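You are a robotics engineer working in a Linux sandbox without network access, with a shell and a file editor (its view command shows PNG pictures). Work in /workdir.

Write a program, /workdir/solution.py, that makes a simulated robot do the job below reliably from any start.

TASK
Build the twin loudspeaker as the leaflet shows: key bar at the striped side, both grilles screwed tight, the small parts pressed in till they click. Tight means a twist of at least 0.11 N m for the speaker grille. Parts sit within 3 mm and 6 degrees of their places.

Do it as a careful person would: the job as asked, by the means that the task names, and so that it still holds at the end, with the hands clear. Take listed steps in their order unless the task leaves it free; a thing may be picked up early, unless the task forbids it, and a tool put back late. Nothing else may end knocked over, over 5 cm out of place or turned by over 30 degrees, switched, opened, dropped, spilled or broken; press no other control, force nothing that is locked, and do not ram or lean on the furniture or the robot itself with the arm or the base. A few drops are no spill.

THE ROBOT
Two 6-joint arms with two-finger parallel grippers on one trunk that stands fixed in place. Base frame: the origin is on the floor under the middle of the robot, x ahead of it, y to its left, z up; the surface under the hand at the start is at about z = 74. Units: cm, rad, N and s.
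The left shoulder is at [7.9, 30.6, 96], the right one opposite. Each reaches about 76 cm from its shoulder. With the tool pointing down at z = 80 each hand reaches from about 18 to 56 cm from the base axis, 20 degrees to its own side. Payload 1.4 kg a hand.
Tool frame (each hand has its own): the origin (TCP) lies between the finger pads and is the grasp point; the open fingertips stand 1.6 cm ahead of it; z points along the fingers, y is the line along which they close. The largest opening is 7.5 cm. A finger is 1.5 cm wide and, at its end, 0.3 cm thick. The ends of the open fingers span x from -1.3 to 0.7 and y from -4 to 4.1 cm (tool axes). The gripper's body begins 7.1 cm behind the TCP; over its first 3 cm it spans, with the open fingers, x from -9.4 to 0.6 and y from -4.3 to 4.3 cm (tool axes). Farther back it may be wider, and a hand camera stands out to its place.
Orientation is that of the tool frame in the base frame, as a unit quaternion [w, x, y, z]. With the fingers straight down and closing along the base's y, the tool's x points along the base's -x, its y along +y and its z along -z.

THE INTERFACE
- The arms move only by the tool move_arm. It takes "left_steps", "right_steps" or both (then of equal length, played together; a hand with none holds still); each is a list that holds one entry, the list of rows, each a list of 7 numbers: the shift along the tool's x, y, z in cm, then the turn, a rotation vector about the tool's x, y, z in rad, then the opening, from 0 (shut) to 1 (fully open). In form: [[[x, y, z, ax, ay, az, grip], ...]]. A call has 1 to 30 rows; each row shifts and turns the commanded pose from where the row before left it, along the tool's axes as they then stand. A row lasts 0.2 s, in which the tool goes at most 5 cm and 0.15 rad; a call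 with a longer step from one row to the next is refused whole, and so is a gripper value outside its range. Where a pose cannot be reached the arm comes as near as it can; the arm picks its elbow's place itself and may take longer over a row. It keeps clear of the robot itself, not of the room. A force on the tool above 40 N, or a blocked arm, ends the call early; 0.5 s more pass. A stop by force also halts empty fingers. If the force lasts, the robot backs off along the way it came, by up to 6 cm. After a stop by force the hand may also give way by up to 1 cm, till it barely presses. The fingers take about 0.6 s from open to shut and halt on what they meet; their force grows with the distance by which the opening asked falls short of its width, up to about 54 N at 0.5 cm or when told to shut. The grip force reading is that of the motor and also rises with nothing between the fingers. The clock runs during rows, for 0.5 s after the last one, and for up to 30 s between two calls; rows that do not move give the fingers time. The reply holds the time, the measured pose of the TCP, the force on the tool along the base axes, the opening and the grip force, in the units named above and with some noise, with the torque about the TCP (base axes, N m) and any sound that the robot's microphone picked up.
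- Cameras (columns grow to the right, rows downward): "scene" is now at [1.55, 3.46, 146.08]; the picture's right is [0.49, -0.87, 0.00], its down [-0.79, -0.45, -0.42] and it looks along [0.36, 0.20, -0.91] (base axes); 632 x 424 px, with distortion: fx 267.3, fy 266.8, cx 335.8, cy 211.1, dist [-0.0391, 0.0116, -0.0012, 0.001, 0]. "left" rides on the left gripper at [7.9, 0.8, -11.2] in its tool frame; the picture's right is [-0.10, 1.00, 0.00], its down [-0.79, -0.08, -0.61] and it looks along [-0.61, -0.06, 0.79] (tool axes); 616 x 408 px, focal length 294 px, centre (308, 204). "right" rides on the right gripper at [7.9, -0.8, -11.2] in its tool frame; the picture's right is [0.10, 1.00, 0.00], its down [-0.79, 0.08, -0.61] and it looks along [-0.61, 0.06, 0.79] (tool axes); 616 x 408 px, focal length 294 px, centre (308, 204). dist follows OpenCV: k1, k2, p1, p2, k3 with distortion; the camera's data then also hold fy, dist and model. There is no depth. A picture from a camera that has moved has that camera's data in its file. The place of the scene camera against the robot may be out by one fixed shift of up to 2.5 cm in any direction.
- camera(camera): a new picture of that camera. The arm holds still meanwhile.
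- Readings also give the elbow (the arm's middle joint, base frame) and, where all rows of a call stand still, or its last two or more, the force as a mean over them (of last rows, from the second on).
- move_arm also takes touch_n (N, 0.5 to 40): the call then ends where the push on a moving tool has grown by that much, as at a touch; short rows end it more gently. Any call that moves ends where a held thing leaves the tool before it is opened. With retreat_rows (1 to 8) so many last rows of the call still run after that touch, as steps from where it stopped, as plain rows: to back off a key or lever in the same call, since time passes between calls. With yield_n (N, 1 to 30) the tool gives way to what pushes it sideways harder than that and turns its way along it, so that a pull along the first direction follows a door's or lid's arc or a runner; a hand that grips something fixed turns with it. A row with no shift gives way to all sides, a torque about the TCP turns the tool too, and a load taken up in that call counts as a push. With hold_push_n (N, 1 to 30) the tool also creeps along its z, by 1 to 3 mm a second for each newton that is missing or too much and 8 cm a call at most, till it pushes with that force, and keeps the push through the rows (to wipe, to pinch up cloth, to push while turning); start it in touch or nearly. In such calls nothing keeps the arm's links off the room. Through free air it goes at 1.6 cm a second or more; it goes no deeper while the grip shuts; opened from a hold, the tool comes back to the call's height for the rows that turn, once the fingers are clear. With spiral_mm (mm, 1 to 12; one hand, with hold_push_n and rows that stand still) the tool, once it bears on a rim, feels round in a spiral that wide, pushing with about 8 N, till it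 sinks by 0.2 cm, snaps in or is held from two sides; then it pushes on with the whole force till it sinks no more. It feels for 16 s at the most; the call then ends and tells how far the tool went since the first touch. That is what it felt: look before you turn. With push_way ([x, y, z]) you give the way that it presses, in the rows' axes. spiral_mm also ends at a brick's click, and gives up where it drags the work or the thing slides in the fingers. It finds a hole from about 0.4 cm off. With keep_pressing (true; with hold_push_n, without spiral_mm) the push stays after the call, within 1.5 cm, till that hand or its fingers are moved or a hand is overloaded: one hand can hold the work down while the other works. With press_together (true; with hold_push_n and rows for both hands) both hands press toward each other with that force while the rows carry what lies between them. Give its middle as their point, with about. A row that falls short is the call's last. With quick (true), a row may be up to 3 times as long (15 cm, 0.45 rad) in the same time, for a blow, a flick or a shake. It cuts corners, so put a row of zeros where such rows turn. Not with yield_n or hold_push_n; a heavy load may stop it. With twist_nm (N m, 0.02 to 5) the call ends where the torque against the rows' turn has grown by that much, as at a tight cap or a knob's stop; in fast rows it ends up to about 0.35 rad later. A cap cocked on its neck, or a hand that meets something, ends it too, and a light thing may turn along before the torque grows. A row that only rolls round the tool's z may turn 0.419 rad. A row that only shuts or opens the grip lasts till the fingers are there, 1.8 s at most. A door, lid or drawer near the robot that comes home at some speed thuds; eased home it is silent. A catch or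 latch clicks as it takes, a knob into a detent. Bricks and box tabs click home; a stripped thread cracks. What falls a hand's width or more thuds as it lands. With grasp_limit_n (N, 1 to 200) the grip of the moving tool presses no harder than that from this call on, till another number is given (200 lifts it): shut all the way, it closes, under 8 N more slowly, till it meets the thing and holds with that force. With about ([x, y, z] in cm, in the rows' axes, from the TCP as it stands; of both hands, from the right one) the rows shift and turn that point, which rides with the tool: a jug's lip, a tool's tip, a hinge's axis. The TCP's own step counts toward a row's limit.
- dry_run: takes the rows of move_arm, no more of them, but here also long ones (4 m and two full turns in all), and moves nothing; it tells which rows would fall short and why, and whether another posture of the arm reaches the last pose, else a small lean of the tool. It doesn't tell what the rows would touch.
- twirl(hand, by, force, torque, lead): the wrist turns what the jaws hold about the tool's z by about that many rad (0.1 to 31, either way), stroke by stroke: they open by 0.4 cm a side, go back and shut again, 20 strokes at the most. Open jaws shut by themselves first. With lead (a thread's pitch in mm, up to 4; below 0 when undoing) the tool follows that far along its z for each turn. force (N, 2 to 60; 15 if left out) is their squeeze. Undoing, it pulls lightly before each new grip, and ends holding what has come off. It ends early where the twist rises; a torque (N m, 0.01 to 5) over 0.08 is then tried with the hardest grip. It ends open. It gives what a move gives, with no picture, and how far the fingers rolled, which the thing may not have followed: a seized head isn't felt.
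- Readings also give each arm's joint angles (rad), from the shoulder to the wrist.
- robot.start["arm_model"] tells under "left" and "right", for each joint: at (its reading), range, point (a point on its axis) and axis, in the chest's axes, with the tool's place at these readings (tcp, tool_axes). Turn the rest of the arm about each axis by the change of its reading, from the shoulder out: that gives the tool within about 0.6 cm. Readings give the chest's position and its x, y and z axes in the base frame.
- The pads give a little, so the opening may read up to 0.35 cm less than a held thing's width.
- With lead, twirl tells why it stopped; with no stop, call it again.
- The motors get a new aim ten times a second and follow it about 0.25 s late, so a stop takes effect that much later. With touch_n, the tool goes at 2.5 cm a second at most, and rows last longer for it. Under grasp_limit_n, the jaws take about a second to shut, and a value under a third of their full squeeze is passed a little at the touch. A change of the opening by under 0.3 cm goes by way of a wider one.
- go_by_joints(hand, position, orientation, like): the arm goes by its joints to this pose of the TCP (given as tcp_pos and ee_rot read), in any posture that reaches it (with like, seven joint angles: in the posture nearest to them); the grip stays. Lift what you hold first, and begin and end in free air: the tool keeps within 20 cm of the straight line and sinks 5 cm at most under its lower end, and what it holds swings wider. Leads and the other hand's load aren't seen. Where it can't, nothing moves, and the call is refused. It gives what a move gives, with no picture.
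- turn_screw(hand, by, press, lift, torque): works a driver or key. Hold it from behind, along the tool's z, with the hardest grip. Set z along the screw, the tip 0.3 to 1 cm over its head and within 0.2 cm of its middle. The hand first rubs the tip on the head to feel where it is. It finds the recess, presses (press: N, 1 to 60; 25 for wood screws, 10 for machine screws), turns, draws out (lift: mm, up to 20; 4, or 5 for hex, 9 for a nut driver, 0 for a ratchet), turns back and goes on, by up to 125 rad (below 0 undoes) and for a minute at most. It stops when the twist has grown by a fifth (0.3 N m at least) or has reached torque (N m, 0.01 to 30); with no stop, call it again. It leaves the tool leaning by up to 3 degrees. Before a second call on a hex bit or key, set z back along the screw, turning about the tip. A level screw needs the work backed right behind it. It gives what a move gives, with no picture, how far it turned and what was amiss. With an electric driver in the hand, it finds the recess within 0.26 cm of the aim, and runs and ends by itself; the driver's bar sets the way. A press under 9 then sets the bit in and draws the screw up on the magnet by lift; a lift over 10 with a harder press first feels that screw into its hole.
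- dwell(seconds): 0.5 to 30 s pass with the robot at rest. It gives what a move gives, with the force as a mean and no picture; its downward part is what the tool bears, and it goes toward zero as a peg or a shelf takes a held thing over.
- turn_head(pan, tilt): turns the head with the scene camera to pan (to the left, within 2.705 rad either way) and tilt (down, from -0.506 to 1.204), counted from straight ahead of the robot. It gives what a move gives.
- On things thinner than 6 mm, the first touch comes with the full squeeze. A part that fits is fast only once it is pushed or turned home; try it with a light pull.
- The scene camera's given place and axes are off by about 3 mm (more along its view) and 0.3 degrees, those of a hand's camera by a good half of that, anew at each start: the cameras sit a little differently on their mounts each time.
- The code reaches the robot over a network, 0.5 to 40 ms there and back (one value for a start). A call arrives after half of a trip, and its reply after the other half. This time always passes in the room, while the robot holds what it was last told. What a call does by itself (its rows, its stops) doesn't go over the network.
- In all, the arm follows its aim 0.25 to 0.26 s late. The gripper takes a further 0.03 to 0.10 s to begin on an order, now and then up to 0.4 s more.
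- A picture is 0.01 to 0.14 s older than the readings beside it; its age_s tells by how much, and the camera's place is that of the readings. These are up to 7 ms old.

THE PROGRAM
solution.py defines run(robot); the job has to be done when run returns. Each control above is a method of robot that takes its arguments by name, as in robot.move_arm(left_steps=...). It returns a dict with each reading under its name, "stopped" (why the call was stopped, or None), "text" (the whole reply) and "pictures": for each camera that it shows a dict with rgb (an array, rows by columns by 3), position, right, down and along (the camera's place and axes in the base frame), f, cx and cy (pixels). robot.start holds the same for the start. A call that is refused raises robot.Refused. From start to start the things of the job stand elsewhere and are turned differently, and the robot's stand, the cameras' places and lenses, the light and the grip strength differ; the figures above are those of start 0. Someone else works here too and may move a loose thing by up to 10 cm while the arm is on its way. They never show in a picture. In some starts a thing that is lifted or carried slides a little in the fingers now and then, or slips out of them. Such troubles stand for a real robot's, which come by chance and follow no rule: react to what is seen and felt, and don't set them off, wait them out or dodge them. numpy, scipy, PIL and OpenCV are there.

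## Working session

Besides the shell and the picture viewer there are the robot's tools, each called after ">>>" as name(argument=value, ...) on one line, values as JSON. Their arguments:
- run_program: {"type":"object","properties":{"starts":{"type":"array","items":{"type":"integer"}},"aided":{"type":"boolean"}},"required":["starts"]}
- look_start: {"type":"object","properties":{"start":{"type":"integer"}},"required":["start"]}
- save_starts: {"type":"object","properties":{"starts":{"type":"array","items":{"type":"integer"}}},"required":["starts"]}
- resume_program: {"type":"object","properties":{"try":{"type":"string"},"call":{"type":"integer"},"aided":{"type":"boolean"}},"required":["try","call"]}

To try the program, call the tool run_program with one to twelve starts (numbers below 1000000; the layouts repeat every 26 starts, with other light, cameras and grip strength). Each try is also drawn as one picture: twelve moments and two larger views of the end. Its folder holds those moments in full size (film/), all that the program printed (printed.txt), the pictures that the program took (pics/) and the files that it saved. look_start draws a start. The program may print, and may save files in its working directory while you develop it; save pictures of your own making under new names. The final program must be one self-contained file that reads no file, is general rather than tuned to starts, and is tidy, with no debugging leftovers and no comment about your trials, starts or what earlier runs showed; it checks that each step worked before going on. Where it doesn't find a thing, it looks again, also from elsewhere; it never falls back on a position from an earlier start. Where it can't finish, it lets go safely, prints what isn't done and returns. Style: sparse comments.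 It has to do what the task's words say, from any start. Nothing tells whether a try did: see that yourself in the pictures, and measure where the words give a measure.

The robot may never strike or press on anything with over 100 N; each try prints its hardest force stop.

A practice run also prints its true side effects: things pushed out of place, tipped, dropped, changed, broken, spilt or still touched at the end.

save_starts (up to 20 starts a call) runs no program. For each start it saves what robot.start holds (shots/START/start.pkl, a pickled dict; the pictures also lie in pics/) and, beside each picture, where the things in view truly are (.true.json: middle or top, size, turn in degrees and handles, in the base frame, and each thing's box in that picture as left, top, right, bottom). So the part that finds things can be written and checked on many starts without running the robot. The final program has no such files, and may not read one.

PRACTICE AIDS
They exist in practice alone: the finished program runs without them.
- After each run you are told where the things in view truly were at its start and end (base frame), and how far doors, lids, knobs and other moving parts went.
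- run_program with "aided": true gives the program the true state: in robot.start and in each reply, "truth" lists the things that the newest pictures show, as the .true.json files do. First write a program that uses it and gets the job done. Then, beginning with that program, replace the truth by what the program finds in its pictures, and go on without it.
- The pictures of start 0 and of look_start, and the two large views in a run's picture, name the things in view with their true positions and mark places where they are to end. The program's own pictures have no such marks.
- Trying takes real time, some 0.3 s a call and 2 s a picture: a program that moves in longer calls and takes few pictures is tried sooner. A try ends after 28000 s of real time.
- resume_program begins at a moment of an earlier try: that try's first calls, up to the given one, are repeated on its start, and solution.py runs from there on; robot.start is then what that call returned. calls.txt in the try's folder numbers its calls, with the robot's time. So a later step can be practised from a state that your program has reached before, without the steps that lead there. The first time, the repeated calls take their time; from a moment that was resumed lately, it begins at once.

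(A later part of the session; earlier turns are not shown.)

View /workdir/v/a.png

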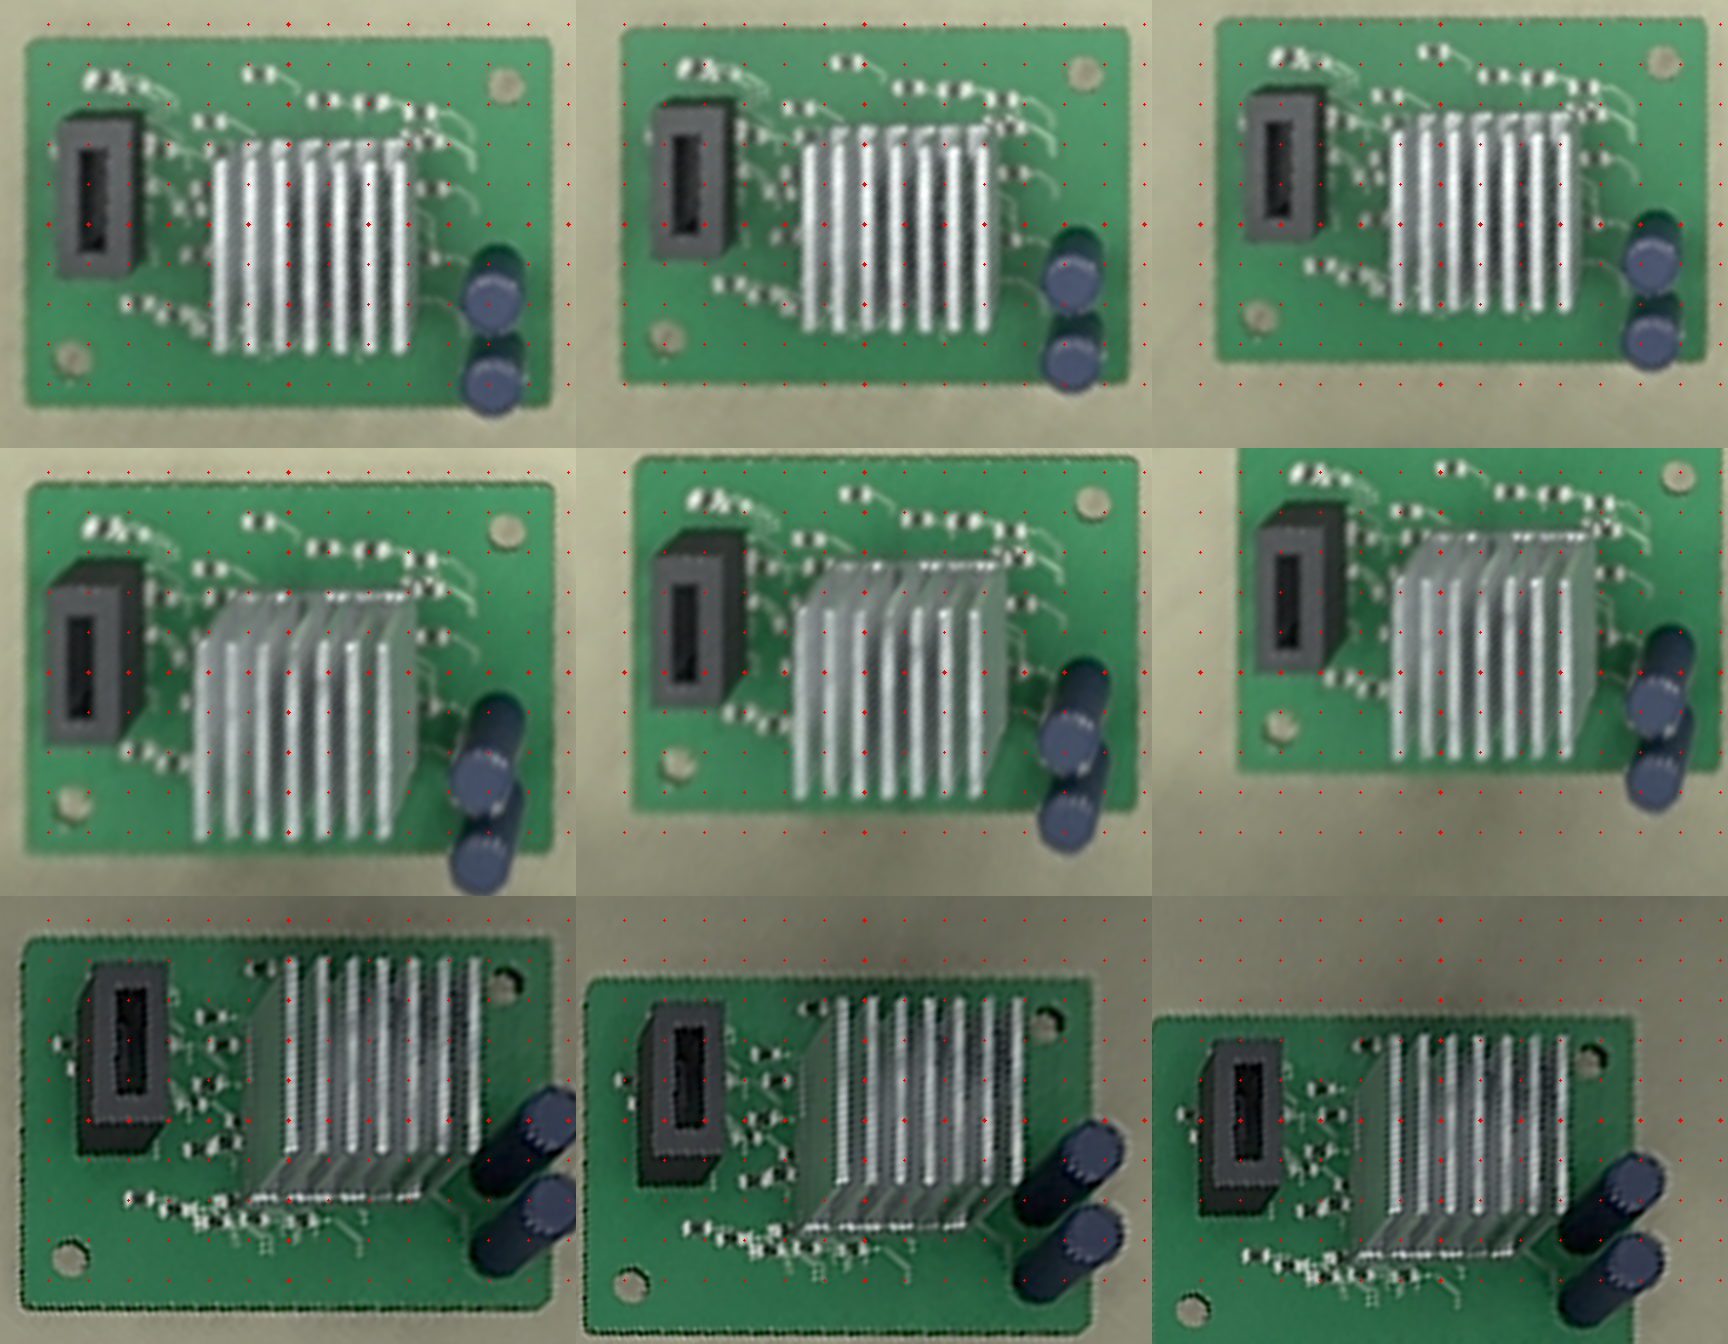

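```bash
cd /workdir; ls; ls src dev runs; wc -l src/* dev/*; cat mk.sh
```

```text
__pycache__
cal1.py
cal2.py
cal20.pkl
cal25.pkl
cal3.py
cal4.py
data.py
dev
fit_case.py
fit_finger.py
fit_parts.py
grid.py
lib.py
mk.sh
mont.py
pics
runs
shots
solution.py
src
start0
t1.py
truths.py
v
dev:
base0.py
t_collect.py
t_servo.py

runs:
002_start1
004_start16
005_start0
006_start0
007_start19
008_start20
008_start25
009_start0
010_start0
011_start0
012_start1
013_start2
013_start8

src:
a_geom.py
b_track.py
c_hand.py
d_parts.py
e_belief.py
f_arm.py
g_world.py
  151 src/a_geom.py
  326 src/b_track.py
   50 src/c_hand.py
   53 src/d_parts.py
   55 src/e_belief.py
  209 src/f_arm.py
   45 src/g_world.py
   80 dev/base0.py
   62 dev/t_collect.py
   22 dev/t_servo.py
 1053 total
#!/bin/bash
# concatenate src (+ an optional dev file that overrides run) into solution.py
cat src/*.py "$@" > solution.py; python -m py_compile solution.py
```

```bash
cd /workdir; cat src/a_geom.py src/b_track.py
```

```text
import numpy as np
import cv2
from scipy import ndimage
from scipy.optimize import least_squares, linear_sum_assignment
from scipy.spatial.transform import Rotation

PI = np.pi
SIDES = {"left": -1, "right": 1}
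DOWN = np.diag([-1.0, 1.0, -1.0])
UP = np.array([0.0, 0.0, 1.0])
TABLE = 74.0


# ---------------------------------------------------------------- geometry

def rx(a):
    c, s = np.cos(a), np.sin(a)
    return np.array([[1, 0, 0], [0, c, -s], [0, s, c]])


def ry(a):
    c, s = np.cos(a), np.sin(a)
    return np.array([[c, 0, s], [0, 1, 0], [-s, 0, c]])


def rz(a):
    c, s = np.cos(a), np.sin(a)
    return np.array([[c, -s, 0], [s, c, 0], [0, 0, 1]])


def rotm(v):
    return cv2.Rodrigues(np.asarray(v, float))[0]


def rotv(R):
    return Rotation.from_matrix(R).as_rotvec()


def wrap(a, period=2 * PI):
    return (a + period / 2) % period - period / 2


def norm(v, axis=-1):
    return np.linalg.norm(v, axis=axis)


def unit(v):
    v = np.asarray(v, float)
    return v / np.maximum(norm(v), 1e-9)[..., None]


def skew(v):
    return np.array([[0, -v[2], v[1]], [v[2], 0, -v[0]], [-v[1], v[0], 0]])


class Pose:
    def __init__(self, p=(0, 0, 0), R=None):
        self.p = np.array(p, float)
        self.R = np.eye(3) if R is None else np.array(R, float)

    def __matmul__(self, o):
        return Pose(self.p + self.R @ o.p, self.R @ o.R)

    def __call__(self, pts):
        return np.asarray(pts, float) @ self.R.T + self.p

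    @property
    def inv(self):
        return Pose(-self.R.T @ self.p, self.R.T)

    @property
    def yaw(self):
        return np.arctan2(self.R[1, 0] - self.R[0, 1], self.R[0, 0] + self.R[1, 1])

    @property
    def tilt(self):
        return np.arccos(np.clip(self.R[2, 2], -1, 1))

    def shifted(self, d):
        return Pose(self.p + d, self.R)

    def nudged(self, x):
        """Shift by x[:3] and turn by x[3:] about its own origin, both in the parent's axes."""
        return Pose(self.p + x[:3], rotm(x[3:]) @ self.R)

    def minus(self, o):
        return np.r_[self.p - o.p, rotv(self.R @ o.R.T)]


def flat(x, y, yaw=0.0, z=TABLE):
    return Pose([x, y, z], rz(yaw))


# ---------------------------------------------------------------- kinematics

Q_LO = np.array([-2.583, -1.536, 0.035, -1.536, 0.035, -2.059])
Q_HI = np.array([3.019, 2.059, 3.054, 1.536, 3.107, 2.059])
WRIST_TCP = np.array([4.4, 0.0, 16.63])
UPPER, FORE, BEND = 26.4, np.hypot(6, 24.5), np.arctan2(6, 24.5)


def shoulder(side):
    return np.array([6.0, -30.0 * SIDES[side], 96.0])


def chain(side, q):
    """Joint points, joint axes and the tool's pose."""
    s = SIDES[side]
    A = rz(s * q[0])
    p1 = shoulder(side)
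    p2 = p1 + 2 * A[:, 0]
    p3 = p2 + UPPER * (A @ ry(q[1]))[:, 2]
    p4 = p3 + A @ ry(q[1] + q[2]) @ [-6, 0, 24.5]
    B = A @ ry(q[1] + q[2] + q[3])
    w = p4 + 7.4 * B[:, 2]
    R = B @ rx(s * (q[4] - PI / 2)) @ rz(s * q[5])
    axes = [s * UP, A[:, 1], A[:, 1], A[:, 1], s * B[:, 0], s * R[:, 2]]
    return np.array([p1, p2, p3, p4, w, w]), np.array(axes), Pose(w + R @ WRIST_TCP, R)


def fk(side, q):
    return chain(side, q)[2]


def jacobian(side, q):
    pts, axes, tool = chain(side, q)
    return np.vstack([np.cross(axes, tool.p - pts).T, axes.T])


def ik(side, pose):
    s = SIDES[side]
    w = pose.p - pose.R @ WRIST_TCP - shoulder(side)
    a = np.arctan2(w[1], w[0])
    M = rz(-a) @ pose.R
    pitch = np.arctan2(M[0, 2], M[2, 2]) % (2 * PI)
    r, z = np.hypot(w[0], w[1]) - 2 - 7.4 * np.sin(pitch), w[2] - 7.4 * np.cos(pitch)
    c = (r * r + z * z - UPPER ** 2 - FORE ** 2) / (2 * UPPER * FORE)
    if abs(c) > 1:
        return None
    e = np.arccos(c)
    q2 = np.arctan2(r, z) - np.arctan2(FORE * np.sin(e), UPPER + FORE * c)
    return np.array([s * a, q2, e + BEND, pitch - q2 - e - BEND,
                     PI / 2 + s * np.arcsin(np.clip(-M[1, 2], -1, 1)), s * np.arctan2(M[1, 0], M[1, 1])])


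def cam_mount(side):
    s = SIDES[side]
    along = unit([-0.609, 0.06 * s, 0.791])
    right = np.array([0.0975 * s, 0.995, 0.0])
    right = unit(right - along * (along @ right))
    return Pose([7.92, -0.75 * s, -11.22], np.c_[right, np.cross(along, right), along])


# ---------------------------------------------------------------- shapes and edge tracking

ANY, LIGHT, DARK, TEAL, RED, BLUE, GREEN, YELLOW, GREY = range(9)
CUES = unit([(0, 0, 0), (1, 1, 1), (-1, -1, -1), (-1, 0.35, 0.65), (1, -0.6, -0.4), (-0.7, -0.3, 1),
             (-0.8, 1, -0.2), (0.6, 0.4, -1), (1, -0.5, -0.5)])


class Shape:
    """Solids that hide things and sampled edges, in a part's own frame.

    Seen from above, an edge has the part's material on its left. Its cues tell how that side differs
    from the other: one for when both faces at the edge show, one for when it is an outline."""

    def __init__(self, gap=0.25):
        self.gap = gap
        self.boxes, self.drums, self.cones = [], [], []
        self.E = np.zeros((0, 11))
        self.pen(1)

    def pen(self, weight, crease=ANY, outline=None, under=False, rounded=0.0):
        self.ink = [weight, crease, crease if outline is None else outline, -1 if under else 1, rounded]
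        return self

    def add(self, P, T):
        self.E = np.r_[self.E, np.c_[P, T, np.tile(self.ink, (len(P), 1))]]
        return self

    def line(self, a, b, trim=0.06):
        a, b = np.array(a, float), np.array(b, float)
        d, t = norm(b - a) - 2 * trim, unit(b - a)
        n = max(1, int(round(d / self.gap)))
        return self.add(a + t * (trim + (np.arange(n)[:, None] + 0.5) * d / n), np.tile(t, (n, 1)))

    def rect(self, x, y, hx, hy, z, trim=0.06, hole=False):
        xy = [(x - hx, y - hy), (x + hx, y - hy), (x + hx, y + hy), (x - hx, y + hy)][::-1 if hole else 1]
        for a, b in zip(xy, xy[1:] + xy[:1]):
            self.line([*a, z], [*b, z], trim)
        return self

    def uprights(self, x, y, hx, hy, z0, z1):
        for a, b in ((1, 1), (1, -1), (-1, 1), (-1, -1)):
            self.line([x + a * hx, y + b * hy, z0], [x + a * hx, y + b * hy, z1])
        return self

    def ring(self, x, y, r, z, hole=False):
        n = max(12, int(round(2 * PI * r / self.gap)))
        a = (np.arange(n) + 0.5) * 2 * PI / n
        return self.add(np.c_[x + r * np.cos(a), y + r * np.sin(a), np.full(n, z)],
                        np.c_[-np.sin(a), np.cos(a), np.zeros(n)] * (-1 if hole else 1))

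    def flank(self, x, y, r0, z0, r1, z1):
        self.cones.append((x, y, r0, z0, r1, z1, self.ink))
        return self

    def box(self, x, y, hx, hy, z0, z1, holes=()):
        self.boxes.append((np.array([x - hx, y - hy, z0]), np.array([x + hx, y + hy, z1]), holes))
        return self

    def drum(self, x, y, r, z0, z1, bore=0.0):
        self.drums.append((x, y, r, z0, z1, bore))
        return self

    def turned(self, r, z0, z1, side, top=LIGHT, rounded=0.0):
        """A cylinder about the z axis with its edges."""
        self.drum(0, 0, r - 0.3 * rounded, z0, z1 - 0.3 * rounded)
        self.pen(1, top, top if side == ANY else side, rounded=rounded).ring(0, 0, r, z1)
        weight = 0.5 if side == ANY else 1
        return self.pen(weight, ANY, side, True).ring(0, 0, r, z0).pen(weight, side).flank(0, 0, r, z0, r, z1 - rounded)

    def block(self, hx, hy, z0, z1, side, rounded=0.0):
        cut, trim = 0.3 * rounded, rounded + 0.06
        self.box(0, 0, hx - cut, hy - cut, z0 + cut, z1 - cut)
        self.pen(1, LIGHT, LIGHT if side == ANY else side, rounded=rounded).rect(0, 0, hx, hy, z1, trim)
        return self.pen(0.5 if side == ANY else 1, ANY, side, True, rounded).rect(0, 0, hx, hy, z0, trim)

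    def include(self, other, pose, edges=True):
        """Take in another shape that stands upright, turned by a multiple of a right angle."""
        for lo, hi, holes in other.boxes:
            a, b = pose(lo), pose(hi)
            holes = [(*pose([x, y, 0])[:2], r) for x, y, r in holes]
            self.boxes.append((np.minimum(a, b), np.maximum(a, b), holes))
        h = pose.p[2]
        self.drums += [(*pose([x, y, 0])[:2], r, z0 + h, z1 + h, b) for x, y, r, z0, z1, b in other.drums]
        if edges:
            self.cones += [(*pose([x, y, 0])[:2], r0, z0 + h, r1, z1 + h, i) for x, y, r0, z0, r1, z1, i in other.cones]
            self.E = np.r_[self.E, np.c_[pose(other.E[:, :3]), other.E[:, 3:6] @ pose.R.T, other.E[:, 6:]]]
        return self

    def edges(self, eye):
        """Points, tangents, weights and cues of all samples, with the outlines of round bodies seen from eye."""
        rows = [self.E]
        for x, y, r0, z0, r1, z1, ink in self.cones:
            d = np.hypot(eye[0] - x, eye[1] - y)
            c = (r0 * (z1 - z0) + (r1 - r0) * (eye[2] - z0)) / max(d * (z1 - z0), 1e-6)
            if abs(c) < 0.95:
                n = max(2, int(round(np.hypot(z1 - z0, r1 - r0) / self.gap)))
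                u = ((np.arange(n) + 0.5) / n)[:, None]
                for s in (1, -1):
                    a = np.arctan2(eye[1] - y, eye[0] - x) + s * np.arccos(c)
                    lo = np.array([x + r0 * np.cos(a), y + r0 * np.sin(a), z0])
                    hi = np.array([x + r1 * np.cos(a), y + r1 * np.sin(a), z1])
                    rows.append(np.c_[lo + u * (hi - lo), np.tile([*(s * unit(hi - lo)), *ink], (n, 1))])
        E = np.concatenate(rows)
        P, T = E[:, :3], E[:, 3:6]
        above = np.where((eye[2] > P[:, 2]) | (T[:, 2] != 0), 1, -1)
        out = np.cross(T, UP)
        crease = ((out * (eye - P)).sum(1) > 0.3) & (above == E[:, 9])
        corner, graze = out + E[:, 9:10] * UP, unit(np.cross(T, eye - P))
        bulge = np.where(crease[:, None], corner * 0.707, graze * np.sign((graze * corner).sum(1))[:, None])
        return (P + E[:, 10:] * (bulge - corner), T * above[:, None], E[:, 6] * np.where(crease & (E[:, 10] > 0.06), 0.3, 1),
                np.where(crease, E[:, 7], E[:, 8]).astype(int))

    def hides(self, P, eye, grow=-0.012):
        """Which of the points P lie behind a solid, seen from eye."""
        D = eye - P
        D = np.where(np.abs(D) < 1e-9, 1e-9, D)
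        out = np.zeros(len(P), bool)

        def inside(t, x, y, r):
            return np.hypot(P[:, 0] + t * D[:, 0] - x, P[:, 1] + t * D[:, 1] - y) < r

        for lo, hi, holes in self.boxes:
            a, b = (lo - grow - P) / D, (hi + grow - P) / D
            t0, t1 = np.maximum(np.minimum(a, b).max(1), 0), np.minimum(np.maximum(a, b).min(1), 1)
            hit = t0 < t1
            for x, y, r in holes:
                hit &= ~(inside(t0, x, y, r - grow) & inside(t1, x, y, r - grow))
            out |= hit
        dd = D[:, 0] ** 2 + D[:, 1] ** 2
        for x, y, r, z0, z1, bore in self.drums:
            ox, oy = P[:, 0] - x, P[:, 1] - y
            mid = -(ox * D[:, 0] + oy * D[:, 1]) / dd
            half = np.sqrt(np.maximum(mid ** 2 - (ox ** 2 + oy ** 2 - (r + grow) ** 2) / dd, 0))
            a, b = (z0 - grow - P[:, 2]) / D[:, 2], (z1 + grow - P[:, 2]) / D[:, 2]
            t0 = np.maximum(np.maximum(mid - half, np.minimum(a, b)), 0)
            t1 = np.minimum(np.minimum(mid + half, np.maximum(a, b)), 1)
            hit = t0 < t1
            if bore:
                hit &= ~(inside(t0, x, y, bore - grow) & inside(t1, x, y, bore - grow))
            out |= hit
        return out


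class View:
    """A picture, its lens, and the camera's pose as far as it is known."""

    def __init__(self, pic):
        self.rgb = np.ascontiguousarray(pic["rgb"])
        self.h, self.w = self.rgb.shape[:2]
        self.f = np.array([pic["f"], pic.get("fy", pic["f"])], float)
        self.c = np.array([pic["cx"], pic["cy"]], float) - 0.5
        self.dist = np.array(pic["dist"], float) if "dist" in pic else None
        U, _, V = np.linalg.svd(np.c_[pic["right"], pic["down"], pic["along"]])
        self.told = Pose(pic["position"], U @ V)
        self.cam = self.told
        self.blind = np.zeros((self.h, self.w), bool)
        self.soft = cv2.GaussianBlur(self.rgb.astype(np.float32), (0, 0), 0.6)
        self.tone = 110 * np.log(1 + self.soft / 40)
        self.slope = self.owner = self.errors = None

    def lens(self, Q):
        x = Q[..., :2] / np.maximum(Q[..., 2:], 0.5)
        if self.dist is not None:
            k1, k2, p1, p2, k3 = self.dist
            r = np.minimum((x ** 2).sum(-1), 3.0)
            a, b = x[..., 0], x[..., 1]
            g = 1 + r * (k1 + r * (k2 + r * k3))
            x = np.stack([a * g + 2 * p1 * a * b + p2 * (r + 2 * a * a),
                          b * g + p1 * (r + 2 * b * b) + 2 * p2 * a * b], -1)
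        return x * self.f + self.c

    def project(self, P):
        return self.lens(self.cam.inv(P))

    def ray(self, uv):
        x = (np.asarray(uv, float) - self.c) / self.f
        one = np.ones(x.shape[:-1] + (1,))
        y = x
        for _ in range(0 if self.dist is None else 6):
            y = y + x - (self.lens(np.concatenate([y, one], -1)) - self.c) / self.f
        return np.concatenate([y, one], -1) @ self.cam.R.T

    def at_height(self, uv, z):
        d = self.ray(uv)
        return self.cam.p + d * ((z - self.cam.p[2]) / np.minimum(d[..., 2:], -1e-3))

    def clear(self, uv, border=3):
        u, v = uv[..., 0], uv[..., 1]
        ok = (u > border) & (u < self.w - 1 - border) & (v > border) & (v < self.h - 1 - border)
        return ok & ~self.blind[np.clip(np.rint(v), 0, self.h - 1).astype(int),
                                np.clip(np.rint(u), 0, self.w - 1).astype(int)]

    def sample(self, uv, img=None):
        uv = np.asarray(uv, np.float32)
        flat_uv = uv.reshape(-1, 2)
        pad = np.zeros((-len(flat_uv) % 512, 2), np.float32)
        grid = np.r_[flat_uv, pad].reshape(-1, 512, 2)
        img = self.tone if img is None else img
        out = cv2.remap(img, grid, None, cv2.INTER_LINEAR, borderMode=cv2.BORDER_REPLICATE)
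        return out.reshape(-1, *img.shape[2:])[:len(flat_uv)].reshape(*uv.shape[:-1], *img.shape[2:])

    def outline(self, shape, pose, others=()):
        """The visible edge samples of a shape: points, pixels, inward pixel normals, weights and cues."""
        eye = pose.inv(self.cam.p)
        P, T, W, C = shape.edges(eye)
        Q = self.cam.inv(pose(P))
        uv = self.lens(Q)
        k = np.flatnonzero(self.clear(uv) & (Q[:, 2] > 3))
        k = k[~shape.hides(P[k], eye)]
        for other, at, grow in others:
            k = k[~other.hides(at.inv(pose(P[k])), at.inv(self.cam.p), grow)]
        t = (self.project(pose(P[k] + 0.01 * T[k])) - uv[k]) * 100 * shape.gap
        return P[k], uv[k], unit(t)[:, ::-1] * [1, -1], W[k] * np.minimum(norm(t) / 3, 1), C[k]

    def snap(self, uv, n, cue, reach):
        """Offset to the likeliest edge near each sample, and its strength."""
        s = np.arange(-reach - 1, reach + 1.25, 0.5)
        t = n[:, ::-1] * [1, -1]
        pts = uv[:, None, None] + s[None, :, None, None] * n[:, None, None] \
            + np.array([-1.0, 0, 1.0])[None, None, :, None] * t[:, None, None]
        prof = self.sample(pts, self.soft).mean(2)
        step = (prof[:, 2:] - prof[:, :-2]) / np.sqrt(3)
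        gain = 110 / (40 + prof[:, 1:-1])

        def strength(step):
            return np.where(cue[:, None] == ANY, norm(step), (step * CUES[cue][:, None]).sum(2))

        g = strength(step * gain)
        ok = self.clear(pts[:, 1:-1, 1], 1)
        mid = g[:, 1:-1]
        peak = (mid >= g[:, :-2]) & (mid > g[:, 2:]) & (mid > 0) & ok[:, :-2] & ok[:, 2:]
        score = peak * mid / (np.abs(mid) + 8) * np.exp(-0.7 * (s[2:-2] / reach) ** 2)
        i, j = np.arange(len(uv)), score.argmax(1) + 1
        found, g = score.max(1) > 0, strength(step * gain[i, j][:, None])
        j = np.clip(j - 1 + np.argmax([g[i, j - 1], g[i, j], g[i, j + 1]], 0), 1, g.shape[1] - 2)
        a, b, c = g[i, j - 1], g[i, j], g[i, j + 1]
        return found * (s[j + 1] + np.clip(0.25 * (a - c) / np.minimum(a - 2 * b + c, -1e-6), -0.5, 0.5)), b * found

    def shift_scores(self, uv, n, w, cue, reach):
        """How well the samples lie on edges, for every picture shift up to reach."""
        r = int(min(reach, 79))
        if self.slope is None:
            self.slope = [np.pad(cv2.Sobel(self.tone, cv2.CV_32F, i, 1 - i, scale=0.125 / 3 ** 0.5)
                                 * ~self.blind[..., None], ((80, 80), (80, 80), (0, 0))) for i in (1, 0)]
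        px = np.rint(uv).astype(int) + 80
        lo, hi = px.min(0) - r, px.max(0) + r + 1
        gx, gy = (g[lo[1]:hi[1], lo[0]:hi[0]] for g in self.slope)
        way = np.rint(np.arctan2(n[:, 1], n[:, 0]) / (PI / 8)).astype(int) % np.where(cue == ANY, 8, 16)
        total = np.zeros((2 * r + 1, 2 * r + 1), np.float32)
        for c in set(cue):
            ax, ay = (gx, gy) if c == ANY else (g @ CUES[c].astype(np.float32) for g in (gx, gy))
            for k in set(way[cue == c]):
                co, si = float(np.cos(k * PI / 8)), float(np.sin(k * PI / 8))
                across, along = ax * co + ay * si, ay * co - ax * si
                g = (across ** 2 - along ** 2).sum(2) if c == ANY else across * np.abs(across) - along ** 2
                g = np.maximum(g, 0)
                g = cv2.GaussianBlur(g / (g + 6), (0, 0), 0.8)
                pick = (cue == c) & (way == k)
                for (u, v), wk in zip(px[pick] - lo, w[pick]):
                    total += wk * g[v - r:v + r + 1, u - r:u + r + 1]
        return total / max(w.sum(), 1e-6)


class Fit:
    def __init__(self, pose, info, match, count):
        self.pose, self.info, self.match, self.count = pose, info, match, count

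    def __repr__(self):
        return "match %.2f of %d" % (self.match, self.count)


def prior_info(sigma):
    return np.diag(1 / np.asarray(sigma, float) ** 2)


def track(view, shape, start, info, others=(), reaches=(5, 3, 2, 1.5, 1.5), mean=None):
    """Refine a shape's pose in a view; info is the prior's information about mean."""
    pose, mean = start, mean or start
    H, match, total = np.zeros((6, 6)), 0.0, 0.0
    for reach in reaches:
        P, uv, n, w, cue = view.outline(shape, pose, others)
        if len(P) < 6:
            return Fit(pose, np.zeros((6, 6)), 0.0, 0)
        d, g = view.snap(uv, n, cue, reach)
        goal = ((uv + d[:, None] * n) * n).sum(1)
        sure = g * g / (g * g + 25)
        X = pose(P)
        dn = np.stack([((view.project(X + e * 0.01) - uv) * n).sum(1) * 100 for e in np.eye(3)], 1)
        J = np.c_[dn, np.cross(X - pose.p, dn)]
        scale = min(1.0, 60 / w.sum()) / 0.5 ** 2
        for width in (reach, 0.7 * reach, 0.5 * reach):
            r = goal - (view.project(pose(P)) * n).sum(1)
            k = scale * w * sure / (1 + (r / max(width, 0.6)) ** 2) ** 2
            H = J.T @ (J * k[:, None])
            pose = pose.nudged(np.linalg.solve(H + info, J.T @ (k * r) + info @ mean.minus(pose)))
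        r = goal - (view.project(pose(P)) * n).sum(1)
        total = w.sum()
        match = (w * g * g / (g * g + 4) * np.exp(-(r / 0.9) ** 2)).sum() / total
    return Fit(pose, H, match, total)


def seek(view, shape, start, info, reach, others=(), turns=(0.0,), reaches=(5, 4, 3, 2, 1.5, 1.5), tries=3):
    """Like track, after a coarse search over picture shifts and turns about the vertical."""
    found = []
    for a in turns:
        pose = start.nudged([0, 0, 0, 0, 0, a])
        P, uv, n, w, cue = view.outline(shape, pose, others)
        if len(P) < 6:
            continue
        k = slice(None, None, max(1, len(P) // 300))
        score = view.shift_scores(uv[k], n[k], w[k], cue[k], reach)
        peaks = np.argwhere(score == ndimage.maximum_filter(score, 5))
        for v, u in peaks[np.argsort(-score[tuple(peaks.T)])[:tries]]:
            found.append((score[v, u], pose, pose(P).mean(0), np.array([u, v]) - len(score) // 2))
    best = Fit(start, np.zeros((6, 6)), 0.0, 0)
    for _, pose, mid, shift in sorted(found, key=lambda f: -f[0])[:tries]:
        at = view.project(mid)
        G = np.stack([(view.project(mid + e * 0.01) - at) * 100 for e in np.eye(3)], 1)
        J = np.c_[G, -G @ skew(mid - pose.p)]
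        pose = pose.nudged(np.linalg.solve(J.T @ J + info, J.T @ shift))
        fit = track(view, shape, pose, info, others, reaches, start)
        if fit.match > best.match:
            best = fit
    return best
```

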